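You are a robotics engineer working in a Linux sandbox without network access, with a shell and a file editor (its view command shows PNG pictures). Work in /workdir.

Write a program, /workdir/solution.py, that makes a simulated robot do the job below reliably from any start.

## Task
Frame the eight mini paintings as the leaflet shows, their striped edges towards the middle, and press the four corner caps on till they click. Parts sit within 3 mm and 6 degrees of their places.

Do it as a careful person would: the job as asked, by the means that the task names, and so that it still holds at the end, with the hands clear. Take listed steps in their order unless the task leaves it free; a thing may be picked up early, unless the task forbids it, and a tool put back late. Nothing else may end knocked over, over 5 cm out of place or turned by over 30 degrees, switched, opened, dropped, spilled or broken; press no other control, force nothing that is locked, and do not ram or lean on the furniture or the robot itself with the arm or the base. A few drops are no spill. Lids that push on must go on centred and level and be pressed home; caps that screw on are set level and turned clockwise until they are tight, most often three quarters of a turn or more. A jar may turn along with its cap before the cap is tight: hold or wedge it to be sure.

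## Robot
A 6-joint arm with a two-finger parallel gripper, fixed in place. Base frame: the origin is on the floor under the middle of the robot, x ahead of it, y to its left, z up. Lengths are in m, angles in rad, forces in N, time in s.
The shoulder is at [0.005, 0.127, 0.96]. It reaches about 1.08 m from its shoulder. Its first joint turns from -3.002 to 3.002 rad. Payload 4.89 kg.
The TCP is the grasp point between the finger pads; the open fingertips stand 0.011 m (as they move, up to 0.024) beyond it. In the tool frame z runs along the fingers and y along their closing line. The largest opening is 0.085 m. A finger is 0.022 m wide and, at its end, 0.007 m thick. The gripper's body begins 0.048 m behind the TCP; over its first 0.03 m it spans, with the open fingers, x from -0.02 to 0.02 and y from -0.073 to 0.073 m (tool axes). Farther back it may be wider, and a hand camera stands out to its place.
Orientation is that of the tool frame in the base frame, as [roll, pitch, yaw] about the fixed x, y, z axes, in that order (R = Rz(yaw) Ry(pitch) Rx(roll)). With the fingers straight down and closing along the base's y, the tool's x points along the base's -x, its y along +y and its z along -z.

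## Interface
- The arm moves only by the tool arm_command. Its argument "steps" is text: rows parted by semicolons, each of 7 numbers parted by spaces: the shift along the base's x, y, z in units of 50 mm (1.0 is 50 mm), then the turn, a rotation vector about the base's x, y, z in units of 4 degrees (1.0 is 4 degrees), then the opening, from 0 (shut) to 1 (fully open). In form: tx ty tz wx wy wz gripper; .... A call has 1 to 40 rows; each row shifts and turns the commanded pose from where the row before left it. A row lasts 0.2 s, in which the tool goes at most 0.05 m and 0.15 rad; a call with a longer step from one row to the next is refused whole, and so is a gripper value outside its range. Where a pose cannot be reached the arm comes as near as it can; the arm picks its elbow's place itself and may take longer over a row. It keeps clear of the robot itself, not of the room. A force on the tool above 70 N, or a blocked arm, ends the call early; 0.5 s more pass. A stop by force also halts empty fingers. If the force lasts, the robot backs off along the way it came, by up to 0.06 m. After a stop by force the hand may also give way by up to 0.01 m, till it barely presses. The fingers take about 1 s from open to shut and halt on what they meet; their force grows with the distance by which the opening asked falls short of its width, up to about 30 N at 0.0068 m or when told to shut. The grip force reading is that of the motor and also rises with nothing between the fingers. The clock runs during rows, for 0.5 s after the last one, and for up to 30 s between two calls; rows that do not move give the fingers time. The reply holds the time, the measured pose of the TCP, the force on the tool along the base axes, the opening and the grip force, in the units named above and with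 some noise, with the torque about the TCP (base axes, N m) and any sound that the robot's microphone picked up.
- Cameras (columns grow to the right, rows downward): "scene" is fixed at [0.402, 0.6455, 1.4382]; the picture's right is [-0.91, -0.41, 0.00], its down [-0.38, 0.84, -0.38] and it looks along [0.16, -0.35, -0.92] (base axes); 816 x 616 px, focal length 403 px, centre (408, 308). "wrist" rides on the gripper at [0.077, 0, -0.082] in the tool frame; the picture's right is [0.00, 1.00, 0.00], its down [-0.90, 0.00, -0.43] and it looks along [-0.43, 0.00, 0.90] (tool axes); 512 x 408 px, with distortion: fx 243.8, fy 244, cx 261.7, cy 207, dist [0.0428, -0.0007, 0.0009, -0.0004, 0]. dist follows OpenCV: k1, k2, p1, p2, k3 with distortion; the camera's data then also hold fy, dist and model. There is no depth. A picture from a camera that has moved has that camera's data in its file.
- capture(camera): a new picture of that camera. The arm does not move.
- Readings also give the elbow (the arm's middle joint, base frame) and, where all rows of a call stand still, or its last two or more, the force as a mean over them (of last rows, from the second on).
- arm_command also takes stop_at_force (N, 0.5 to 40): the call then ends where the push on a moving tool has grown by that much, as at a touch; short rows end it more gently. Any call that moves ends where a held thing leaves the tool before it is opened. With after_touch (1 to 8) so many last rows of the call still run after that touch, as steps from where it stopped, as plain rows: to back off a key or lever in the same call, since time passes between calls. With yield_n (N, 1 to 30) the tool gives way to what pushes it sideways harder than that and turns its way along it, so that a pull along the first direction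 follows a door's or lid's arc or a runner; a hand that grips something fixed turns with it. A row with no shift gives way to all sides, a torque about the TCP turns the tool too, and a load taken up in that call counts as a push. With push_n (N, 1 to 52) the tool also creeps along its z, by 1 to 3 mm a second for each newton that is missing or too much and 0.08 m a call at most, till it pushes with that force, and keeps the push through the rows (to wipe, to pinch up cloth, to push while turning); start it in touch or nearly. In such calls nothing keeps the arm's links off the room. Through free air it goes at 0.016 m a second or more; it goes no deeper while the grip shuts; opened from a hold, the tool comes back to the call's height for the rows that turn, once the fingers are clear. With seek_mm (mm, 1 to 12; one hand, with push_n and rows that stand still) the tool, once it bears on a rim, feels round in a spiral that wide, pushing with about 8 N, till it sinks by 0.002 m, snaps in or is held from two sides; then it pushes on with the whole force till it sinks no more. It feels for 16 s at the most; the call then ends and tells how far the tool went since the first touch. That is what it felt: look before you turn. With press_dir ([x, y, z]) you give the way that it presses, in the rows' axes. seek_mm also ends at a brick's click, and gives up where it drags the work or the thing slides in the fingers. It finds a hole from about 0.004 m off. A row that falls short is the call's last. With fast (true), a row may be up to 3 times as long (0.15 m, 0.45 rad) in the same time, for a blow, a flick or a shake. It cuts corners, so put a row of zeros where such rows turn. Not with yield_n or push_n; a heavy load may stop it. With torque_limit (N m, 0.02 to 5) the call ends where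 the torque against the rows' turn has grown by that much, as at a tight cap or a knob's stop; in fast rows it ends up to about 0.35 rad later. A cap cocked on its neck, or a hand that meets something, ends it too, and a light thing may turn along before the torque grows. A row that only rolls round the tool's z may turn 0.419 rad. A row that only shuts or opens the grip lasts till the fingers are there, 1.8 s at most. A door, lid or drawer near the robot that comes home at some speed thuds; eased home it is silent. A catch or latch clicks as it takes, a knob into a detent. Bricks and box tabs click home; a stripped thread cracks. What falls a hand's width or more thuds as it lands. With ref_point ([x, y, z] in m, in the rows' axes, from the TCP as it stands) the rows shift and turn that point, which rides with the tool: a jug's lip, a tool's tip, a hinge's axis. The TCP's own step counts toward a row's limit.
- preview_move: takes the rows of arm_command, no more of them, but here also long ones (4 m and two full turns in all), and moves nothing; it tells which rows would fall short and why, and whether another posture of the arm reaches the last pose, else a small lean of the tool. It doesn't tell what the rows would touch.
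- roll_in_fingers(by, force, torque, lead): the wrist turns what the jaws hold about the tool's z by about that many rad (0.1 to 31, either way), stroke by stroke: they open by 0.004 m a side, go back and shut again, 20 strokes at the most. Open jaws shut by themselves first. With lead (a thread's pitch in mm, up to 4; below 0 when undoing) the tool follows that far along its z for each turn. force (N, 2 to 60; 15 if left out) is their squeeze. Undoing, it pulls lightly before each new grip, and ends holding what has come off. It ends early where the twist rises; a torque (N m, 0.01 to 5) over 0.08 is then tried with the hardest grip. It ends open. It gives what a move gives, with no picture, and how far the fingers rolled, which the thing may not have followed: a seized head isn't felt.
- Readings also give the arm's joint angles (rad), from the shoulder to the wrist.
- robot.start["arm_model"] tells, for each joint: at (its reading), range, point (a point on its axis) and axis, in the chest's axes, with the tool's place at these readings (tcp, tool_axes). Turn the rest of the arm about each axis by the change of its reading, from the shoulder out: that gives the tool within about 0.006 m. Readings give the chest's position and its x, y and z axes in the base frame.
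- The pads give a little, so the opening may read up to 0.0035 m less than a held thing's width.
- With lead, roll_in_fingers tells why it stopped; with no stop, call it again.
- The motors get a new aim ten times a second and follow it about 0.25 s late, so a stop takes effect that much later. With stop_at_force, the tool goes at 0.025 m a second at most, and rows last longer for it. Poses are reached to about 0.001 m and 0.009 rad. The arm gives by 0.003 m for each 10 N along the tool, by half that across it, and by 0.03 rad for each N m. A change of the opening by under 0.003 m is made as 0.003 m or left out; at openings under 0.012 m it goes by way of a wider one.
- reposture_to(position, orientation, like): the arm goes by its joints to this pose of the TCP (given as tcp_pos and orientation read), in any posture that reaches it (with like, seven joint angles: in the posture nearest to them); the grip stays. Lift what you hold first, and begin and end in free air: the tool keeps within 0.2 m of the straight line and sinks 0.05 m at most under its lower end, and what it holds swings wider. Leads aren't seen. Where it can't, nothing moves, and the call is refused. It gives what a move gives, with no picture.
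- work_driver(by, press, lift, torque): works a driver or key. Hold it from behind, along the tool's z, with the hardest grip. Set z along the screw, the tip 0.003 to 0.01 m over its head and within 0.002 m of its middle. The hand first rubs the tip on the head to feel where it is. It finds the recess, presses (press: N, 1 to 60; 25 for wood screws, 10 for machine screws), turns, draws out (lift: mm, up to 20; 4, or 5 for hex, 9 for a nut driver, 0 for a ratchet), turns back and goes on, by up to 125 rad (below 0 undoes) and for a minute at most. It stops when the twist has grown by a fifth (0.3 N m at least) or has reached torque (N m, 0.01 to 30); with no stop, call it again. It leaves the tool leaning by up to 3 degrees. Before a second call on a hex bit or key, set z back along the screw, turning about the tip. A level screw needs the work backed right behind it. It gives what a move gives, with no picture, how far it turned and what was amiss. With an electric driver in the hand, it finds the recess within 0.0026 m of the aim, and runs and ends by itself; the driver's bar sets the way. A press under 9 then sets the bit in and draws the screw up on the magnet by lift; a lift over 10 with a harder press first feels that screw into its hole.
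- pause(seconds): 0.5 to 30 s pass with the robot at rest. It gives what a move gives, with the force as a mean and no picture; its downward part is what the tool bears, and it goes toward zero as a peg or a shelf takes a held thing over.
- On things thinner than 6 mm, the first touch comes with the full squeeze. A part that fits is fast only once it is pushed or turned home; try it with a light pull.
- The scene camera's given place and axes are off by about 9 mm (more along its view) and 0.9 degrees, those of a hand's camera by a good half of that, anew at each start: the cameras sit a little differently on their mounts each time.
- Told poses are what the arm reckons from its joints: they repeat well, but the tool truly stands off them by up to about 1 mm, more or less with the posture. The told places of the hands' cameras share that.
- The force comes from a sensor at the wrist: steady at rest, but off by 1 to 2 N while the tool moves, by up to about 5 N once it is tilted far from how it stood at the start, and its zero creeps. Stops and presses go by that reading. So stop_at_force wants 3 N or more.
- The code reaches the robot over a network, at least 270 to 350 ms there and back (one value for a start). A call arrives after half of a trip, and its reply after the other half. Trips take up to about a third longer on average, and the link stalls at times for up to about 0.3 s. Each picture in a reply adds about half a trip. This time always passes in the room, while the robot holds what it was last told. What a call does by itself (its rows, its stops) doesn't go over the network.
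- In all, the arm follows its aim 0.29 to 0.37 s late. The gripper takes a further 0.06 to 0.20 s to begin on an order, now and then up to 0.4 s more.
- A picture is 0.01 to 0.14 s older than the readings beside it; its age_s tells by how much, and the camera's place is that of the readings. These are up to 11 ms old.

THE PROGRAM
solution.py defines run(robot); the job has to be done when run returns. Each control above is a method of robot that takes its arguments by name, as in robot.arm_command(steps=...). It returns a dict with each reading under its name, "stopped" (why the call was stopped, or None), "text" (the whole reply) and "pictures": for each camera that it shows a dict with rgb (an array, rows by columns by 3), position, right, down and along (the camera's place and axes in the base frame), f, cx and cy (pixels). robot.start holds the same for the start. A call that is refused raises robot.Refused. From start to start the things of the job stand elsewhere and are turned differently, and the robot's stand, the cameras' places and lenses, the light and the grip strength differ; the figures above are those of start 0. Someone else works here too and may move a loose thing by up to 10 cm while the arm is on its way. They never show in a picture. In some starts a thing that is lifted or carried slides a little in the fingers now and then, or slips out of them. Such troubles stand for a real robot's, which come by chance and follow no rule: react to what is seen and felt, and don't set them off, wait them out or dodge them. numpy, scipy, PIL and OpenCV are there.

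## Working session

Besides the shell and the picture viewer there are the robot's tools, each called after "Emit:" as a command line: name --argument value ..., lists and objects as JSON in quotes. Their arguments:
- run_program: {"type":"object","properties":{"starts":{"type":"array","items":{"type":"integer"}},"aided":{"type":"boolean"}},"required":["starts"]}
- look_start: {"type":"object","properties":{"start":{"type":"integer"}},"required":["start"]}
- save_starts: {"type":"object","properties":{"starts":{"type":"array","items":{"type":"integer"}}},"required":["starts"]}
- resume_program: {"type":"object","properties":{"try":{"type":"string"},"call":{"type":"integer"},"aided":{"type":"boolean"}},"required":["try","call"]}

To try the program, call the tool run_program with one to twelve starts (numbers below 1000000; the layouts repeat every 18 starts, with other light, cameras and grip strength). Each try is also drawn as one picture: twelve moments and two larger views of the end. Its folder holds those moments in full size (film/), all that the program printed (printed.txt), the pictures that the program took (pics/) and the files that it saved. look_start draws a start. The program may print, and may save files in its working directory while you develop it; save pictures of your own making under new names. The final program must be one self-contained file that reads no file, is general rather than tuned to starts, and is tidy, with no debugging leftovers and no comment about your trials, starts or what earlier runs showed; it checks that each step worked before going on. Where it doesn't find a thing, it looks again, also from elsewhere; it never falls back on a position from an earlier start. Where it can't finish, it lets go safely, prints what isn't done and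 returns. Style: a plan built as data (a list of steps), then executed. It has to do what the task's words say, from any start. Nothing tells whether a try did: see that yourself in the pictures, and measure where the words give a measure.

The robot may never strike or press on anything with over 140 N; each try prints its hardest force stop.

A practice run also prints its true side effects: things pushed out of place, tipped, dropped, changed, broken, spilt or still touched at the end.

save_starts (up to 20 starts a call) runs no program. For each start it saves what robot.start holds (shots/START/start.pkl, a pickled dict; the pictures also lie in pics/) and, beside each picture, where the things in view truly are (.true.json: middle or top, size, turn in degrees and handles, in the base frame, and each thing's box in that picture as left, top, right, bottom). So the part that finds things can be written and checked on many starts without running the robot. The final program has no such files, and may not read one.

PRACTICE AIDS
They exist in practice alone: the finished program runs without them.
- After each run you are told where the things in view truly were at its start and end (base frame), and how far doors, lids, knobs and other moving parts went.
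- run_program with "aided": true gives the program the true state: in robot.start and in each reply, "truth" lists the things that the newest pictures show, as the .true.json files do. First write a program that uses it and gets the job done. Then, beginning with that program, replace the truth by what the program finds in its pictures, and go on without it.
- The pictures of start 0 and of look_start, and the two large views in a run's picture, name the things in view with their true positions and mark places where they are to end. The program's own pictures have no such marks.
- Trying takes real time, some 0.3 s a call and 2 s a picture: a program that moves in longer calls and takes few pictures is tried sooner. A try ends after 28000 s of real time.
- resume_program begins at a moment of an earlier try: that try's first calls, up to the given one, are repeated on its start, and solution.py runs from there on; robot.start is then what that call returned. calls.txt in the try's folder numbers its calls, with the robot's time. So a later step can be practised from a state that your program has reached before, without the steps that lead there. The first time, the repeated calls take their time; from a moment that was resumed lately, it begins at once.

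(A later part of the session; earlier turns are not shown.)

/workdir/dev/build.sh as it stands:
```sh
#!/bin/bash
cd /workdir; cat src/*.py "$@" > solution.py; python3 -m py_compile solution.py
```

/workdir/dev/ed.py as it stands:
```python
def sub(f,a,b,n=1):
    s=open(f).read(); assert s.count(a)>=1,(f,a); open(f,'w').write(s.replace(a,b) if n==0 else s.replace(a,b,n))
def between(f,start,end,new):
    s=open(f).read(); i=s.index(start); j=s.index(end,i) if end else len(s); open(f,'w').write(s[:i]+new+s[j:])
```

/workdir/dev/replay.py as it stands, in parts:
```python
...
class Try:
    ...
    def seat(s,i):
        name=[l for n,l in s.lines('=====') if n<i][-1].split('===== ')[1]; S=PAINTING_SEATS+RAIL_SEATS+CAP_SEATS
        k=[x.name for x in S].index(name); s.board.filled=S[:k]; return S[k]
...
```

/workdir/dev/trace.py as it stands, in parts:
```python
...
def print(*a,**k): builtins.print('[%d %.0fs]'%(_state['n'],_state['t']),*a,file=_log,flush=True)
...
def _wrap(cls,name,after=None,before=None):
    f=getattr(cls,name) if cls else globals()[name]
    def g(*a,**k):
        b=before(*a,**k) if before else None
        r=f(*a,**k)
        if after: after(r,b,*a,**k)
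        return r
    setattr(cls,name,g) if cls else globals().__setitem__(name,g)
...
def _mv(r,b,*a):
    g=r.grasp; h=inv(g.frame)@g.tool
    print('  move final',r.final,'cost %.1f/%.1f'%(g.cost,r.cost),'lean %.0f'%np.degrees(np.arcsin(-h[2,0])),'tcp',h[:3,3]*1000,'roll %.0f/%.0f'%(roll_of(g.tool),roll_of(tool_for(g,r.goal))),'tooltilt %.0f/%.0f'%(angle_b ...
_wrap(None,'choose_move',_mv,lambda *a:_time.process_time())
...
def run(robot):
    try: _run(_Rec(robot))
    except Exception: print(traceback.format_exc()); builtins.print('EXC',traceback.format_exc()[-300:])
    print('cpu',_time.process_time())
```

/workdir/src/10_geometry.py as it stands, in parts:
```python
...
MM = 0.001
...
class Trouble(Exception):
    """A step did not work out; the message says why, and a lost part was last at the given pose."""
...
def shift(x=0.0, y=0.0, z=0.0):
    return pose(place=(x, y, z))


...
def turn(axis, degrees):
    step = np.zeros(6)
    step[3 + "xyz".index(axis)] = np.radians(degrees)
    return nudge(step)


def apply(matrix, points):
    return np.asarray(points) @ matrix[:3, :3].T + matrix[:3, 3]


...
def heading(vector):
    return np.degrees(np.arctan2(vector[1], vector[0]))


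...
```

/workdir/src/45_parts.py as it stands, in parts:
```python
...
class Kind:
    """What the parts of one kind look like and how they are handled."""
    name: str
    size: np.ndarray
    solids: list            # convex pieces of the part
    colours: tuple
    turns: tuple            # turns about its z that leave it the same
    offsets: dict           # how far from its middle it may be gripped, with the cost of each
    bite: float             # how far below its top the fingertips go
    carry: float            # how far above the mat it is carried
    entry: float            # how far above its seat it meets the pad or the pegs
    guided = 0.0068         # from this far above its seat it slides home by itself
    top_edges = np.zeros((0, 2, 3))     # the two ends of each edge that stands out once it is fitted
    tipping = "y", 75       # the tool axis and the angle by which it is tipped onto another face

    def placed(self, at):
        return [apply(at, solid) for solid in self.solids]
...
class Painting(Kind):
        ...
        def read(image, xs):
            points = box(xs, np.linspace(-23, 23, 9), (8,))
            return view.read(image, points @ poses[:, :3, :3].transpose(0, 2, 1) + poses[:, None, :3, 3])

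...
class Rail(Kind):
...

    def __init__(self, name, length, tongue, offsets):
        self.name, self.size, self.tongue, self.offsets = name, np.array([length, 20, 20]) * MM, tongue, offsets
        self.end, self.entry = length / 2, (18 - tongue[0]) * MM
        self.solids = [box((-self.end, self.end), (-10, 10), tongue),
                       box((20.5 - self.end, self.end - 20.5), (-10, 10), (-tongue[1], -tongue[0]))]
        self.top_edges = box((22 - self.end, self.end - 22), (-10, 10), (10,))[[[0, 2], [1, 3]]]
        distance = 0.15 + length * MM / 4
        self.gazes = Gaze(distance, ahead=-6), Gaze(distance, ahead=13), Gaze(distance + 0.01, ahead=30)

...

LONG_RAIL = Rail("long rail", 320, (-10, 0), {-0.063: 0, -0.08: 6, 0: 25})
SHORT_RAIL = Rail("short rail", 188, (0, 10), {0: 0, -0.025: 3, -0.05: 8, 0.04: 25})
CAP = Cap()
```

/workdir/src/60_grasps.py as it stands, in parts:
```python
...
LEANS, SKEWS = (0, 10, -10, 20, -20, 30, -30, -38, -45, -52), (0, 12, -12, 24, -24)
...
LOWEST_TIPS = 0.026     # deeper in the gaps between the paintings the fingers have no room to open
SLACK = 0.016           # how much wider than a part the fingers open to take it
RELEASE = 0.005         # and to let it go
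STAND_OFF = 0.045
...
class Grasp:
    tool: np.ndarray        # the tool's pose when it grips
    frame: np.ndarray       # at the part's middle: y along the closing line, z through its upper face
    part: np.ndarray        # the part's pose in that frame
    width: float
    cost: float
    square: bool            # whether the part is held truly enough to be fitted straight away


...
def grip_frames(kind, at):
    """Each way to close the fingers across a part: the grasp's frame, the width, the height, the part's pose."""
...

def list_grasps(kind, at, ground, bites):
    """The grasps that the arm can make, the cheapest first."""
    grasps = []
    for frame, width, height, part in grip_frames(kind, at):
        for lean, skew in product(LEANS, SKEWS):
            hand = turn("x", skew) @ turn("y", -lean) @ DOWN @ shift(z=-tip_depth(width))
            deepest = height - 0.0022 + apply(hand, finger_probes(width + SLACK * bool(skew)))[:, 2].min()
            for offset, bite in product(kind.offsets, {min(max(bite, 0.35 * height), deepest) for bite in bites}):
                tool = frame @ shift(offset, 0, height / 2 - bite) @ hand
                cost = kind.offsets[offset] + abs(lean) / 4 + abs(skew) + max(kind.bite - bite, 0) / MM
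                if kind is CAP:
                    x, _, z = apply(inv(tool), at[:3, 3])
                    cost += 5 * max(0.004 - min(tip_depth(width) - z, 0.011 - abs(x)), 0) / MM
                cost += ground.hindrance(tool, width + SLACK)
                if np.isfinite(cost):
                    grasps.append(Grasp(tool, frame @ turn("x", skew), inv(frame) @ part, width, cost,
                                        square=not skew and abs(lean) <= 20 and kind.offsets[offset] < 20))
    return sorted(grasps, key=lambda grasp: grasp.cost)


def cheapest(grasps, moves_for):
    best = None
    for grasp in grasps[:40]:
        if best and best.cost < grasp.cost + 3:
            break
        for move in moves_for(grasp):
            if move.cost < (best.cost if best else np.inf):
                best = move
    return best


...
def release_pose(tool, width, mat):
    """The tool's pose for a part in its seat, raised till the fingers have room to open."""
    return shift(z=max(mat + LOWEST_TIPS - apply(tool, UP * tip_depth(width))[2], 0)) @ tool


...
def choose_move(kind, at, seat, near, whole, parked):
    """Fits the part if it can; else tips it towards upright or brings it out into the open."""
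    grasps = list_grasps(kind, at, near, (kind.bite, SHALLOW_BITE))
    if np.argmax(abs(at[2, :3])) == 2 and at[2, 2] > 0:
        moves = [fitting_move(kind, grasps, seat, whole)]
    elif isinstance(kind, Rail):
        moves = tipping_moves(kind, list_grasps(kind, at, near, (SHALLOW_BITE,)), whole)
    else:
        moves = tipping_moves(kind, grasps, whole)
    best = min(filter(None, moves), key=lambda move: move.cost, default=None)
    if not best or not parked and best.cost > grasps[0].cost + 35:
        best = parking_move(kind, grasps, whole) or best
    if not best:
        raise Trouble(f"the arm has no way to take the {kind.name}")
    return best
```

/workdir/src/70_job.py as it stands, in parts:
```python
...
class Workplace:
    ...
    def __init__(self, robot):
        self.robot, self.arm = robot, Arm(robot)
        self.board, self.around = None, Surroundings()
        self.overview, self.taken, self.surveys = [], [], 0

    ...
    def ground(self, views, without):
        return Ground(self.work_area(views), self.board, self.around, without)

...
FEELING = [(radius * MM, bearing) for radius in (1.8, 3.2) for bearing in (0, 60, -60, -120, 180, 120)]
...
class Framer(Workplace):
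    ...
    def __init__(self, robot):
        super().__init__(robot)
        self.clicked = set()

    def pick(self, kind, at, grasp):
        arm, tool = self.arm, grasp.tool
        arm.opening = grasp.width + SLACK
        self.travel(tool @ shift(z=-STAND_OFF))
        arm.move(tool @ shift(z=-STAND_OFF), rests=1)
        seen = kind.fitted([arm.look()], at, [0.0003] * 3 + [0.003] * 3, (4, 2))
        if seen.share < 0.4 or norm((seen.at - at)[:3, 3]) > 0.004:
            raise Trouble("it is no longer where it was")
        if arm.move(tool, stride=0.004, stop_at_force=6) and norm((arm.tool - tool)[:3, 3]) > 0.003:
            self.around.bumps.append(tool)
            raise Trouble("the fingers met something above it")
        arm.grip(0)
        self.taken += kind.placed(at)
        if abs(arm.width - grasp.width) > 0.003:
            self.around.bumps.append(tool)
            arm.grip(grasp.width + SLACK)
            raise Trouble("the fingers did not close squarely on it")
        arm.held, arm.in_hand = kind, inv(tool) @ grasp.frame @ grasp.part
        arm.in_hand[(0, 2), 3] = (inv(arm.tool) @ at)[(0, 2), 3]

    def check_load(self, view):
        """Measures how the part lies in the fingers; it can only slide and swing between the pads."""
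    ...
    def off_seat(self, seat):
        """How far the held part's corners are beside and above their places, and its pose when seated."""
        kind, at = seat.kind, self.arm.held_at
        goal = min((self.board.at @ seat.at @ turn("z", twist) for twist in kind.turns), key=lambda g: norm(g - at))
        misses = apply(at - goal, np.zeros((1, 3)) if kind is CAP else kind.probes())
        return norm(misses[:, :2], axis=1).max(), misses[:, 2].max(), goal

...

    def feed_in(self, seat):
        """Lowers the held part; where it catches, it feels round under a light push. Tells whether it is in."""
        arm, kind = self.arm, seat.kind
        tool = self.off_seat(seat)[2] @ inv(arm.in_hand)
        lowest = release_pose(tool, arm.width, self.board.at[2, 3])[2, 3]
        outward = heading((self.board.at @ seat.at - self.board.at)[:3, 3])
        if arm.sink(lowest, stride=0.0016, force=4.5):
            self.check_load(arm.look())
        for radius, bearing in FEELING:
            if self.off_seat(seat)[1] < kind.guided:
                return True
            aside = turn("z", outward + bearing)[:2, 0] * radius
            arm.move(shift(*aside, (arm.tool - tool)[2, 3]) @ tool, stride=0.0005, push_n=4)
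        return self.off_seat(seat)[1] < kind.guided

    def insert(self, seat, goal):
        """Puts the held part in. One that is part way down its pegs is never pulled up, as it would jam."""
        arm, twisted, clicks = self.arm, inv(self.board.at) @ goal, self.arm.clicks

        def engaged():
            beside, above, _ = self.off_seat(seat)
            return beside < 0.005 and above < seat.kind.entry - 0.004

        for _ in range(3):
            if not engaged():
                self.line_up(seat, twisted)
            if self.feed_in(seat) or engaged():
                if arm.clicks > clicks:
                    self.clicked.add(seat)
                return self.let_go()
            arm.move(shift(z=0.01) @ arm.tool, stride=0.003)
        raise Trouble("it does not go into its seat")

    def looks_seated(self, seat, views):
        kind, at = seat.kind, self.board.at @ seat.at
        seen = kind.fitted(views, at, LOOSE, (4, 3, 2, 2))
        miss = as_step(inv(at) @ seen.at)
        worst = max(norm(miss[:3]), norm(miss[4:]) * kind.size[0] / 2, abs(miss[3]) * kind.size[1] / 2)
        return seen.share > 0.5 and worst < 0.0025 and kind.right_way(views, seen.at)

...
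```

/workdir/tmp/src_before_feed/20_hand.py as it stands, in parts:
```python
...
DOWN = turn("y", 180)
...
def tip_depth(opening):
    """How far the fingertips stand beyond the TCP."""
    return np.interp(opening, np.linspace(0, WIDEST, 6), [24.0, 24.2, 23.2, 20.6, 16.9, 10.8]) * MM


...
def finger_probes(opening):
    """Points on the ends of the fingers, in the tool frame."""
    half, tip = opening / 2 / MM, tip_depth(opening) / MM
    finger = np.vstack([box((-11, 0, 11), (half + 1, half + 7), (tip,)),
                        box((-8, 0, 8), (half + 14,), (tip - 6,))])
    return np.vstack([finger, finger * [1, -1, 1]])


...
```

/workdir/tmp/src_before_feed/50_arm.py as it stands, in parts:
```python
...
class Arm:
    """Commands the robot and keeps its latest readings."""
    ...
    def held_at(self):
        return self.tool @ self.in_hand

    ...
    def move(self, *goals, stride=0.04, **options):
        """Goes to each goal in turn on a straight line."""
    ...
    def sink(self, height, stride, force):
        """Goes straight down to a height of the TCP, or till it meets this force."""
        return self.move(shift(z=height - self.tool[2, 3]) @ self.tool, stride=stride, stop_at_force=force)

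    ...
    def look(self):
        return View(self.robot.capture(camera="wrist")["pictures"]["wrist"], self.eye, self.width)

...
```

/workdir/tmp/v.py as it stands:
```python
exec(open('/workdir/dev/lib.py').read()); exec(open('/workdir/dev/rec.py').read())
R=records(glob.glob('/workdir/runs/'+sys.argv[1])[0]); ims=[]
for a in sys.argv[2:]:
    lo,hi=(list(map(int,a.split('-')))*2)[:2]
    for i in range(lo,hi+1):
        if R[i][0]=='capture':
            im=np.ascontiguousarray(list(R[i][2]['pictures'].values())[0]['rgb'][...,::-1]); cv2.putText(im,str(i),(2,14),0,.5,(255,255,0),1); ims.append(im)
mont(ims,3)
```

```bash
cd /workdir && python3 - <<'EOF'
exec(open('dev/ed.py').read())
f='src/70_job.py'
between(f,'    def feed_in(','    def insert(','''    def feed_in(self, seat):
        """Lowers the held part and tells whether it went in.

        Where it catches, the hand pushes lightly and gives way; where that does not help, it feels round.
        """
        arm = self.arm
        tool = self.off_seat(seat)[2] @ inv(arm.in_hand)
        outward = heading((self.board.at @ seat.at - self.board.at)[:3, 3])
        asides = [turn("z", outward + bearing)[:2, 0] * radius for radius, bearing in FEELING]
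        if arm.sink(release_pose(tool, arm.width, self.board.at[2, 3])[2, 3], stride=0.0016, force=4.5):
            self.check_load(arm.look())
        before = np.inf
        while self.off_seat(seat)[1] > seat.kind.guided:
            if arm.tool[2, 3] > before - 0.6 * MM:
                if not asides:
                    return False
                arm.move(shift(*asides.pop(0), (arm.tool - tool)[2, 3]) @ tool, stride=0.0006, push_n=4)
            before = arm.tool[2, 3]
            arm.run([], rests=3, push_n=6, yield_n=1)
        return True

''')
sub(f,'''        worst = max(norm(miss[:3]), norm(miss[4:]) * kind.size[0] / 2, abs(miss[3]) * kind.size[1] / 2)
''','''        worst = max(norm(miss[:3]), norm(miss[4:]) * (kind.size[0] / 2 - 0.01))
''')
sub(f,'grasp.width + SLACK','grasp.opening',0)
f='src/60_grasps.py'
sub(f,'''SLACK = 0.016           # how much wider than a part the fingers open to take it
''','''SLACKS = 0.016, 0.004   # how much wider than a part the fingers open to take it
''')
sub(f,'''    width: float
    cost: float
    square''','''    width: float
    opening: float
    cost: float
    square''')
between(f,'def list_grasps(','def cheapest(','''def list_grasps(kind, at, ground, bites):
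    """The grasps that the arm can make, the cheapest first."""
    grasps, offsets = [], {**kind.offsets, **kind.spare_offsets}
    for (frame, width, height, part), lean, skew in product(grip_frames(kind, at), LEANS, SKEWS):
        hand = turn("x", skew) @ turn("y", -lean) @ DOWN @ shift(z=-tip_depth(width))
        deepest = height - 0.0022 + apply(hand, finger_probes(width + SLACKS[0] * bool(skew)))[:, 2].min()
        for offset, bite in product(offsets, {min(max(bite, 0.35 * height), deepest) for bite in bites}):
            tool = frame @ shift(offset, 0, height / 2 - bite) @ hand
            cost = offsets[offset] + abs(lean) / 4 + abs(skew) + max(kind.bite - bite, 0) / MM
            if kind is CAP:
                x, _, z = apply(inv(tool), at[:3, 3])
                cost += 5 * max(0.004 - min(tip_depth(width) - z, 0.011 - abs(x)), 0) / MM
            hindrance, opening = ground.hindrance(tool, width + SLACKS[0]), width + SLACKS[0]
            if 3 < hindrance < np.inf:
                narrow = width + SLACKS[1]
                hindrance, opening = min((hindrance, opening), (ground.hindrance(tool, narrow) + 1, narrow))
            if np.isfinite(hindrance):
                grasps.append(Grasp(tool, frame @ turn("x", skew), inv(frame) @ part, width, opening, cost + hindrance,
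                                    square=not skew and abs(lean) <= 20 and offset in kind.offsets))
    return sorted(grasps, key=lambda grasp: grasp.cost)


''')
sub(f,'grasp.width + SLACK)','grasp.opening)')
sub(f,'grasps[0].cost + 35','grasps[0].cost + 14')
f='src/45_parts.py'
sub(f,'''    bite: float  ''','''    spare_offsets = {}      # further ones, good enough to move it into the open
    bite: float  ''')
sub(f,'''    def __init__(self, name, length, tongue, offsets):
        self.name, self.size, self.tongue, self.offsets = name, np.array([length, 20, 20]) * MM, tongue, offsets
''','''    def __init__(self, name, length, tongue, offsets, spare_offsets):
        self.name, self.size, self.tongue = name, np.array([length, 20, 20]) * MM, tongue
        self.offsets, self.spare_offsets = offsets, spare_offsets
''')
sub(f,'{-0.063: 0, -0.08: 6, 0: 25})','{-0.063: 0, -0.08: 6}, {0: 0, -0.125: 5})')
sub(f,'{0: 0, -0.025: 3, -0.05: 8, 0.04: 25})','{0: 0, -0.025: 3, -0.05: 8}, {0.04: 8, -0.065: 6})')
sub('dev/trace.py',"'tcp',h[:3,3]*1000,","'tcp',h[:3,3]*1000,'slack %.0f'%((g.opening-g.width)*1000),")
EOF
cat > dev/inject.py <<'EOF'

# ---- development: drops made on purpose
_inj={'at':None,'n':0,'rng':None}
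DROP={'Painting':0.6,'Rail':0.7,'Cap':0.8}
def _arm_drop(r,b,s,kind,*a):
    if _inj['rng'] is None: _inj['rng']=np.random.default_rng(int(abs(s.arm.eye.fix[0,3])*1e5))
    g=_inj['rng']; _inj['at']=None
    if _inj['n']<1 and g.random()<DROP[type(kind).__name__]:
        _inj['at']=g.choice([g.uniform(0.0,0.03),g.uniform(0.0,0.12),g.uniform(0.05,0.25)])
_wrap(Framer,'pick',_arm_drop)
_wrap(Framer,'fit_part',None,lambda s,st,*a:_inj.update(n=0,seat=(s.board.at@st.at)[:2,3]))
_r0=Arm.run
def _run_drop(s,poses,rests=0,**o):
    poses=list(poses)
    if s.held and _inj['at'] is not None and not o:
        chain=[s.tool]+poses
        for k,p in enumerate(poses):
            d0,d1=(norm((q@s.in_hand)[:2,3]-_inj['seat']) for q in (chain[k],p))
            if d1<_inj['at']:
                f=np.clip((d0-_inj['at'])/max(d0-d1,1e-6),0,1) if d0>_inj['at'] else 1
                _inj['at']=None; _inj['n']+=1
                _r0(s,poses[:k]+[between(chain[k],p,f)])
                print('  INJECT drop at',(s.held_at[:2,3]-_inj['seat'])*1000)
                s.opening=s.width+0.006; h=s.held; s.held=None; _r0(s,[],1); s.opening=0.0; _r0(s,[],3)
                raise Trouble('it slipped (injected)',s.held_at)
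    return _r0(s,poses,rests,**o)
Arm.run=_run_drop
EOF
dev/build.sh dev/trace.py dev/inject.py && echo ok
```

```text
ok
```

Emit:
run_program --starts '[44,45,46,47,48,49]' --aided true

```text
start 44: the program ran to its end; ended at 98 s after 48 calls; force stops 0; side effects: none; picture: runs/017_start44/film.png
truly, at the start (base frame, m): backing board middle [0.582, 0.306, 0.772], turned -90.0 degrees; mini painting middle [0.503, -0.106, 0.757], turned -75.0 degrees; mini painting middle [0.634, 0.626, 0.757], turned -167.0 degrees; mini painting middle [0.558, 0.556, 0.757], turned -19.0 degrees; mini painting middle [0.701, 0.084, 0.757], turned 174.0 degrees; mini painting middle [0.597, 0.091, 0.757], turned -174.0 degrees; mini painting middle [0.463, 0.633, 0.755], turned 59.0 degrees; mini painting middle [0.457, -0.022, 0.754], turned 174.0 degrees; mini painting middle [0.538, 0.723, 0.756], turned -130.0 degrees; long frame rail middle [0.719, 0.305, 0.759], turned -90.0 degrees; short frame rail middle [0.764, 0.6, 0.759], turned -90.0 degrees; long frame rail middle [0.771, 0.305, 0.759], turned -90.0 degrees; short frame rail middle [0.681, -0.099, 0.759], turned -90.0 degrees; corner cap middle [0.694, 0.675, 0.756], turned 176.0 degrees; corner cap middle [0.666, 0.538, 0.756], turned -124.0 degrees; corner cap middle [0.562, -0.101, 0.756], turned 88.0 degrees
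truly, at the end (base frame, m): backing board middle [0.582, 0.306, 0.772], turned -90.0 degrees; mini painting middle [0.503, -0.106, 0.757], turned -75.0 degrees; mini painting middle [0.634, 0.626, 0.757], turned -167.0 degrees; mini painting middle [0.558, 0.556, 0.757], turned -19.0 degrees; mini painting middle [0.701, 0.084, 0.757], turned 174.0 degrees; mini painting middle [0.597, 0.091, 0.757], turned -174.0 degrees; mini painting middle [0.463, 0.633, 0.755], turned 59.0 degrees; mini painting middle [0.457, -0.022, 0.754], turned 174.0 degrees; mini painting middle [0.538, 0.723, 0.756], turned -130.0 degrees; long frame rail middle [0.719, 0.305, 0.759], turned -90.0 degrees; short frame rail middle [0.764, 0.6, 0.759], turned -90.0 degrees; long frame rail middle [0.771, 0.305, 0.759], turned -90.0 degrees; short frame rail middle [0.681, -0.099, 0.759], turned -90.0 degrees; corner cap middle [0.694, 0.675, 0.756], turned 176.0 degrees; corner cap middle [0.666, 0.538, 0.756], turned -124.0 degrees; corner cap middle [0.562, -0.101, 0.756], turned 88.0 degrees
EXC                                    ~~~~~~~^^^^^^^^^^^^^^^^^^^^^^^^^^^^^^^^^^^^^
  File "solution.py", line 1123, in grip_frames
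    if axis != upper and kind.size[axis] + SLACK < WIDEST:
                                           ^^^^^
NameError: name 'SLACK' is not defined. Did you mean: 'SLACKS'?

start 45: the program ran to its end; ended at 96 s after 48 calls; force stops 0; side effects: none; picture: runs/017_start45/film.png
truly, at the start (base frame, m): backing board middle [0.687, 0.322, 0.772], turned -90.0 degrees; mini painting middle [0.609, 0.106, 0.757], turned 32.0 degrees; mini painting middle [0.713, 0.602, 0.757], turned -159.0 degrees; mini painting middle [0.628, 0.567, 0.757], turned -90.0 degrees; mini painting middle [0.809, -0.078, 0.757], turned 72.0 degrees; mini painting middle [0.761, 0.115, 0.757], turned -90.0 degrees; mini painting middle [0.575, 0.66, 0.756], turned -164.0 degrees; mini painting middle [0.67, -0.092, 0.756], turned -78.0 degrees; mini painting middle [0.897, 0.625, 0.757], turned -172.0 degrees; long frame rail middle [0.813, 0.215, 0.759], turned 89.0 degrees; short frame rail middle [0.713, 0.729, 0.759], turned 10.0 degrees; long frame rail middle [0.876, 0.321, 0.759], turned -90.0 degrees; short frame rail middle [0.885, 0.054, 0.759], turned 92.0 degrees; corner cap middle [0.568, 0.564, 0.748], turned -62.0 degrees; corner cap middle [0.655, 0.681, 0.756], turned -98.0 degrees; corner cap middle [0.755, 0.031, 0.756], turned 57.0 degrees
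truly, at the end (base frame, m): backing board middle [0.687, 0.322, 0.772], turned -90.0 degrees; mini painting middle [0.609, 0.106, 0.757], turned 32.0 degrees; mini painting middle [0.713, 0.602, 0.757], turned -159.0 degrees; mini painting middle [0.628, 0.567, 0.757], turned -90.0 degrees; mini painting middle [0.809, -0.078, 0.757], turned 72.0 degrees; mini painting middle [0.761, 0.115, 0.757], turned -90.0 degrees; mini painting middle [0.575, 0.66, 0.756], turned -164.0 degrees; mini painting middle [0.67, -0.092, 0.756], turned -78.0 degrees; mini painting middle [0.897, 0.625, 0.757], turned -172.0 degrees; long frame rail middle [0.813, 0.215, 0.759], turned 89.0 degrees; short frame rail middle [0.713, 0.729, 0.759], turned 10.0 degrees; long frame rail middle [0.876, 0.321, 0.759], turned -90.0 degrees; short frame rail middle [0.885, 0.054, 0.759], turned 92.0 degrees; corner cap middle [0.568, 0.564, 0.748], turned -62.0 degrees; corner cap middle [0.655, 0.681, 0.756], turned -98.0 degrees; corner cap middle [0.67, 0.099, 0.756], turned -4.0 degrees
EXC                                    ~~~~~~~^^^^^^^^^^^^^^^^^^^^^^^^^^^^^^^^^^^^^
  File "solution.py", line 1123, in grip_frames
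    if axis != upper and kind.size[axis] + SLACK < WIDEST:
                                           ^^^^^
NameError: name 'SLACK' is not defined. Did you mean: 'SLACKS'?

start 46: the program ran to its end; ended at 97 s after 48 calls; force stops 0; side effects: none; picture: runs/017_start46/film.png
truly, at the start (base frame, m): backing board middle [0.492, 0.191, 0.772], turned 91.0 degrees; mini painting middle [0.592, -0.082, 0.757], turned -144.0 degrees; mini painting middle [0.528, 0.556, 0.757], turned -133.0 degrees; mini painting middle [0.631, 0.433, 0.757], turned 38.0 degrees; mini painting middle [0.572, -0.206, 0.757], turned 179.0 degrees; mini painting middle [0.766, -0.13, 0.754], turned 2.0 degrees; mini painting middle [0.441, 0.553, 0.757], turned -136.0 degrees; mini painting middle [0.435, -0.173, 0.757], turned 119.0 degrees; mini painting middle [0.447, 0.424, 0.757], turned -48.0 degrees; long frame rail middle [0.667, 0.165, 0.759], turned -90.0 degrees; short frame rail middle [0.693, 0.525, 0.759], turned 88.0 degrees; long frame rail middle [0.719, 0.165, 0.759], turned -90.0 degrees; short frame rail middle [0.69, -0.198, 0.759], turned -97.0 degrees; corner cap middle [0.744, 0.353, 0.756], turned -105.0 degrees; corner cap middle [0.624, 0.541, 0.756], turned -86.0 degrees; corner cap middle [0.438, -0.031, 0.756], turned 168.0 degrees
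truly, at the end (base frame, m): backing board middle [0.492, 0.191, 0.772], turned 91.0 degrees; mini painting middle [0.592, -0.082, 0.757], turned -144.0 degrees; mini painting middle [0.528, 0.556, 0.757], turned -133.0 degrees; mini painting middle [0.631, 0.433, 0.757], turned 38.0 degrees; mini painting middle [0.572, -0.206, 0.757], turned 179.0 degrees; mini painting middle [0.766, -0.13, 0.754], turned 2.0 degrees; mini painting middle [0.441, 0.553, 0.757], turned -136.0 degrees; mini painting middle [0.435, -0.173, 0.757], turned 119.0 degrees; mini painting middle [0.447, 0.424, 0.757], turned -48.0 degrees; long frame rail middle [0.667, 0.165, 0.759], turned -90.0 degrees; short frame rail middle [0.693, 0.525, 0.759], turned 88.0 degrees; long frame rail middle [0.719, 0.165, 0.759], turned -90.0 degrees; short frame rail middle [0.69, -0.198, 0.759], turned -97.0 degrees; corner cap middle [0.744, 0.353, 0.756], turned -105.0 degrees; corner cap middle [0.624, 0.541, 0.756], turned -86.0 degrees; corner cap middle [0.438, -0.031, 0.756], turned 168.0 degrees
EXC                                    ~~~~~~~^^^^^^^^^^^^^^^^^^^^^^^^^^^^^^^^^^^^^
  File "solution.py", line 1123, in grip_frames
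    if axis != upper and kind.size[axis] + SLACK < WIDEST:
                                           ^^^^^
NameError: name 'SLACK' is not defined. Did you mean: 'SLACKS'?

start 47: the program ran to its end; ended at 95 s after 48 calls; force stops 0; side effects: none; picture: runs/017_start47/film.png
truly, at the start (base frame, m): backing board middle [0.597, 0.341, 0.772], turned 93.0 degrees; mini painting middle [0.576, -0.049, 0.756], turned -113.0 degrees; mini painting middle [0.828, 0.658, 0.757], turned -161.0 degrees; mini painting middle [0.72, 0.698, 0.757], turned 19.0 degrees; mini painting middle [0.655, 0.104, 0.757], turned 90.0 degrees; mini painting middle [0.558, 0.107, 0.757], turned -82.0 degrees; mini painting middle [0.513, 0.668, 0.755], turned -172.0 degrees; mini painting middle [0.751, 0.015, 0.757], turned 23.0 degrees; mini painting middle [0.656, 0.59, 0.757], turned 172.0 degrees; long frame rail middle [0.767, 0.365, 0.759], turned -90.0 degrees; short frame rail middle [0.703, 0.803, 0.75], turned -2.0 degrees; long frame rail middle [0.819, 0.365, 0.759], turned -90.0 degrees; short frame rail middle [0.81, 0.07, 0.759], turned -90.0 degrees; corner cap middle [0.704, 0.53, 0.756], turned 179.0 degrees; corner cap middle [0.619, 0.722, 0.756], turned 85.0 degrees; corner cap middle [0.769, 0.163, 0.756], turned 75.0 degrees
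truly, at the end (base frame, m): backing board middle [0.597, 0.341, 0.772], turned 93.0 degrees; mini painting middle [0.576, -0.049, 0.756], turned -113.0 degrees; mini painting middle [0.828, 0.658, 0.757], turned -161.0 degrees; mini painting middle [0.72, 0.698, 0.757], turned 19.0 degrees; mini painting middle [0.655, 0.104, 0.757], turned 90.0 degrees; mini painting middle [0.558, 0.107, 0.757], turned -82.0 degrees; mini painting middle [0.513, 0.668, 0.755], turned -172.0 degrees; mini painting middle [0.751, 0.015, 0.757], turned 23.0 degrees; mini painting middle [0.656, 0.59, 0.757], turned 172.0 degrees; long frame rail middle [0.767, 0.365, 0.759], turned -90.0 degrees; short frame rail middle [0.703, 0.803, 0.75], turned -2.0 degrees; long frame rail middle [0.819, 0.365, 0.759], turned -90.0 degrees; short frame rail middle [0.81, 0.07, 0.759], turned -90.0 degrees; corner cap middle [0.704, 0.53, 0.756], turned 179.0 degrees; corner cap middle [0.619, 0.722, 0.756], turned 85.0 degrees; corner cap middle [0.769, 0.163, 0.756], turned 75.0 degrees
EXC                                    ~~~~~~~^^^^^^^^^^^^^^^^^^^^^^^^^^^^^^^^^^^^^
  File "solution.py", line 1123, in grip_frames
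    if axis != upper and kind.size[axis] + SLACK < WIDEST:
                                           ^^^^^
NameError: name 'SLACK' is not defined. Did you mean: 'SLACKS'?

start 48: the program ran to its end; ended at 100 s after 48 calls; force stops 0; side effects: none; picture: runs/017_start48/film.png
truly, at the start (base frame, m): backing board middle [0.633, 0.178, 0.772], turned -91.0 degrees; mini painting middle [0.567, -0.065, 0.757], turned -1.0 degrees; mini painting middle [0.645, 0.573, 0.757], turned 46.0 degrees; mini painting middle [0.564, 0.449, 0.757], turned 152.0 degrees; mini painting middle [0.591, -0.162, 0.757], turned -68.0 degrees; mini painting middle [0.652, -0.067, 0.757], turned 89.0 degrees; mini painting middle [0.759, 0.512, 0.757], turned -88.0 degrees; mini painting middle [0.756, -0.183, 0.757], turned -3.0 degrees; mini painting middle [0.542, 0.588, 0.755], turned 31.0 degrees; long frame rail middle [0.776, 0.26, 0.759], turned -95.0 degrees; short frame rail middle [0.845, 0.49, 0.759], turned 101.0 degrees; long frame rail middle [0.822, 0.174, 0.759], turned -91.0 degrees; short frame rail middle [0.805, -0.121, 0.759], turned -91.0 degrees; corner cap middle [0.499, 0.528, 0.747], turned 16.0 degrees; corner cap middle [0.652, 0.364, 0.756], turned -151.0 degrees; corner cap middle [0.859, -0.136, 0.747], turned 60.0 degrees
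truly, at the end (base frame, m): backing board middle [0.633, 0.178, 0.772], turned -91.0 degrees; mini painting middle [0.567, -0.065, 0.757], turned -1.0 degrees; mini painting middle [0.645, 0.573, 0.757], turned 46.0 degrees; mini painting middle [0.564, 0.449, 0.757], turned 152.0 degrees; mini painting middle [0.591, -0.162, 0.757], turned -68.0 degrees; mini painting middle [0.652, -0.067, 0.757], turned 89.0 degrees; mini painting middle [0.759, 0.512, 0.757], turned -88.0 degrees; mini painting middle [0.756, -0.183, 0.757], turned -3.0 degrees; mini painting middle [0.542, 0.588, 0.755], turned 31.0 degrees; long frame rail middle [0.776, 0.26, 0.759], turned -95.0 degrees; short frame rail middle [0.845, 0.49, 0.759], turned 101.0 degrees; long frame rail middle [0.822, 0.174, 0.759], turned -91.0 degrees; short frame rail middle [0.805, -0.121, 0.759], turned -91.0 degrees; corner cap middle [0.499, 0.528, 0.747], turned 16.0 degrees; corner cap middle [0.652, 0.364, 0.756], turned -151.0 degrees; corner cap middle [0.719, -0.025, 0.756], turned -43.0 degrees
EXC                                    ~~~~~~~^^^^^^^^^^^^^^^^^^^^^^^^^^^^^^^^^^^^^
  File "solution.py", line 1123, in grip_frames
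    if axis != upper and kind.size[axis] + SLACK < WIDEST:
                                           ^^^^^
NameError: name 'SLACK' is not defined. Did you mean: 'SLACKS'?

start 49: the program ran to its end; ended at 101 s after 48 calls; force stops 0; side effects: none; picture: runs/017_start49/film.png
truly, at the start (base frame, m): backing board middle [0.53, 0.265, 0.772], turned -90.0 degrees; mini painting middle [0.531, -0.151, 0.756], turned 31.0 degrees; mini painting middle [0.583, 0.644, 0.757], turned 99.0 degrees; mini painting middle [0.436, 0.476, 0.757], turned 168.0 degrees; mini painting middle [0.611, 0.02, 0.757], turned 84.0 degrees; mini painting middle [0.638, -0.135, 0.757], turned -131.0 degrees; mini painting middle [0.435, 0.609, 0.757], turned -158.0 degrees; mini painting middle [0.414, -0.07, 0.756], turned 111.0 degrees; mini painting middle [0.514, 0.5, 0.757], turned 110.0 degrees; long frame rail middle [0.667, 0.265, 0.759], turned -90.0 degrees; short frame rail middle [0.71, 0.56, 0.759], turned -90.0 degrees; long frame rail middle [0.719, 0.265, 0.759], turned -90.0 degrees; short frame rail middle [0.751, 0.015, 0.759], turned -171.0 degrees; corner cap middle [0.497, 0.654, 0.756], turned 48.0 degrees; corner cap middle [0.777, 0.541, 0.747], turned -10.0 degrees; corner cap middle [0.774, -0.038, 0.747], turned -116.0 degrees
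truly, at the end (base frame, m): backing board middle [0.53, 0.265, 0.772], turned -90.0 degrees; mini painting middle [0.531, -0.151, 0.756], turned 31.0 degrees; mini painting middle [0.583, 0.644, 0.757], turned 99.0 degrees; mini painting middle [0.436, 0.476, 0.757], turned 168.0 degrees; mini painting middle [0.611, 0.02, 0.757], turned 84.0 degrees; mini painting middle [0.638, -0.135, 0.757], turned -131.0 degrees; mini painting middle [0.435, 0.609, 0.757], turned -158.0 degrees; mini painting middle [0.414, -0.07, 0.756], turned 111.0 degrees; mini painting middle [0.514, 0.5, 0.757], turned 110.0 degrees; long frame rail middle [0.667, 0.265, 0.759], turned -90.0 degrees; short frame rail middle [0.71, 0.56, 0.759], turned -90.0 degrees; long frame rail middle [0.719, 0.265, 0.759], turned -90.0 degrees; short frame rail middle [0.751, 0.015, 0.759], turned -171.0 degrees; corner cap middle [0.497, 0.654, 0.756], turned 48.0 degrees; corner cap middle [0.777, 0.541, 0.747], turned -10.0 degrees; corner cap middle [0.774, -0.038, 0.747], turned -116.0 degrees
EXC                                    ~~~~~~~^^^^^^^^^^^^^^^^^^^^^^^^^^^^^^^^^^^^^
  File "solution.py", line 1123, in grip_frames
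    if axis != upper and kind.size[axis] + SLACK < WIDEST:
                                           ^^^^^
NameError: name 'SLACK' is not defined. Did you mean: 'SLACKS'?
```

```bash
cd /workdir && sed -i 's/kind.size\[axis\] + SLACK < WIDEST/kind.size[axis] + SLACKS[0] < WIDEST/' src/60_grasps.py && cat > dev/names.py <<'EOF'
import ast,builtins,sys,re
src=open('/workdir/solution.py').read(); t=ast.parse(src)
stored={n.id for n in ast.walk(t) if isinstance(n,ast.Name) and not isinstance(n.ctx,ast.Load)}|{n.name for n in ast.walk(t) if isinstance(n,(ast.FunctionDef,ast.ClassDef))}|{n.arg for n in ast.walk(t) if isinstance(n,ast.arg)}|{(a.asname or a.name) for n in ast.walk(t) if isinstance(n,(ast.Import,ast.ImportFrom)) for a in n.names}|{n.name for n in ast.walk(t) if isinstance(n,ast.ExceptHandler)}
import symtable
top=symtable.symtable(src,'s','exec'); G={s.get_name() for s in top.get_symbols() if s.is_assigned() or s.is_imported() or s.is_namespace()}|set(dir(builtins))
def walk(tb):
    for s in tb.get_symbols():
        if s.is_global() and s.is_referenced() and s.get_name() not in G: print('UNDEFINED',s.get_name(),'in',tb.get_name())
    for c in tb.get_children(): walk(c)
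walk(top)
import numpy,cv2
from scipy.spatial.transform import Rotation
attrs=stored|{n.attr for n in ast.walk(t) if isinstance(n,ast.Attribute) and not isinstance(n.ctx,ast.Load)}
for o in (numpy,numpy.ndarray,cv2,list,dict,set,str,Rotation,numpy.linalg,numpy.random,numpy.random.Generator): attrs|=set(dir(o))
for n in ast.walk(t):
    if isinstance(n,ast.Attribute) and n.attr not in attrs|{'arm_command','capture','Refused','pause','flush','process_time','format_exc','__name__'}: print('ATTR?',n.attr,n.lineno)
loaded={n.id for n in ast.walk(t) if isinstance(n,ast.Name) and isinstance(n.ctx,ast.Load)}|{n.attr for n in ast.walk(t) if isinstance(n,ast.Attribute) and isinstance(n.ctx,ast.Load)}
u=[n for n in stored-loaded if n and not n.startswith('_') and n!='run']
if u: print('unused',u)
EOF
echo 'python3 dev/names.py' >> dev/build.sh; dev/build.sh dev/trace.py dev/inject.py; python3 tmp/v.py 017_start46 4-12 22
```

```text
unused ['ro']
```

View /workdir/tmp/a.png

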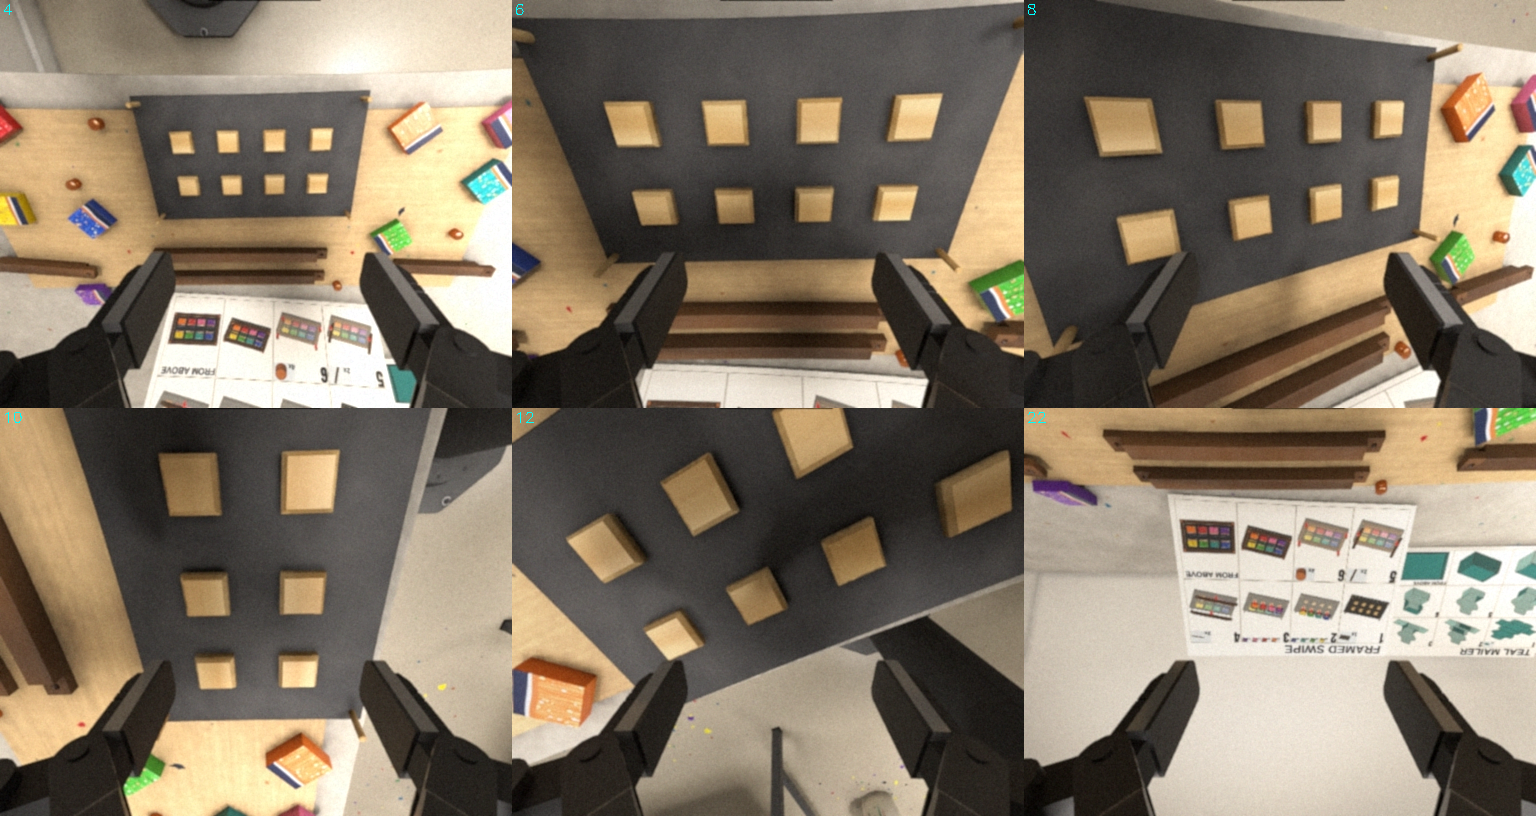

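Emit:
look_start --start 10

```text
time: 0.0
tcp_pos: [0.5303, 0.2782, 1.0353]
orientation: [3.141, 0.002, 3.142]
contact_force: [0.0, 0.0, 0.0]
torque: [0.0, 0.0, 0.0]
gripper_width: 0.0852
grip_force: 0.0
joint angles: [0.286, 0.122, 0.0, 1.719, 1.841, 1.571, 0.286]
elbow: [0.1081, 0.0209, 1.382]
chest position: [-0.0001, -0.0, 0.9601]
chest axes: [[1.0, 0.0, 0.0], [0.0, 1.0, 0.0], [0.0, 0.0, 1.0]]
pictures: runs/018_start10/pics/000_scene.png, runs/018_start10/pics/000_wrist.png
```

View /workdir/runs/018_start10/pics/000_wrist.png

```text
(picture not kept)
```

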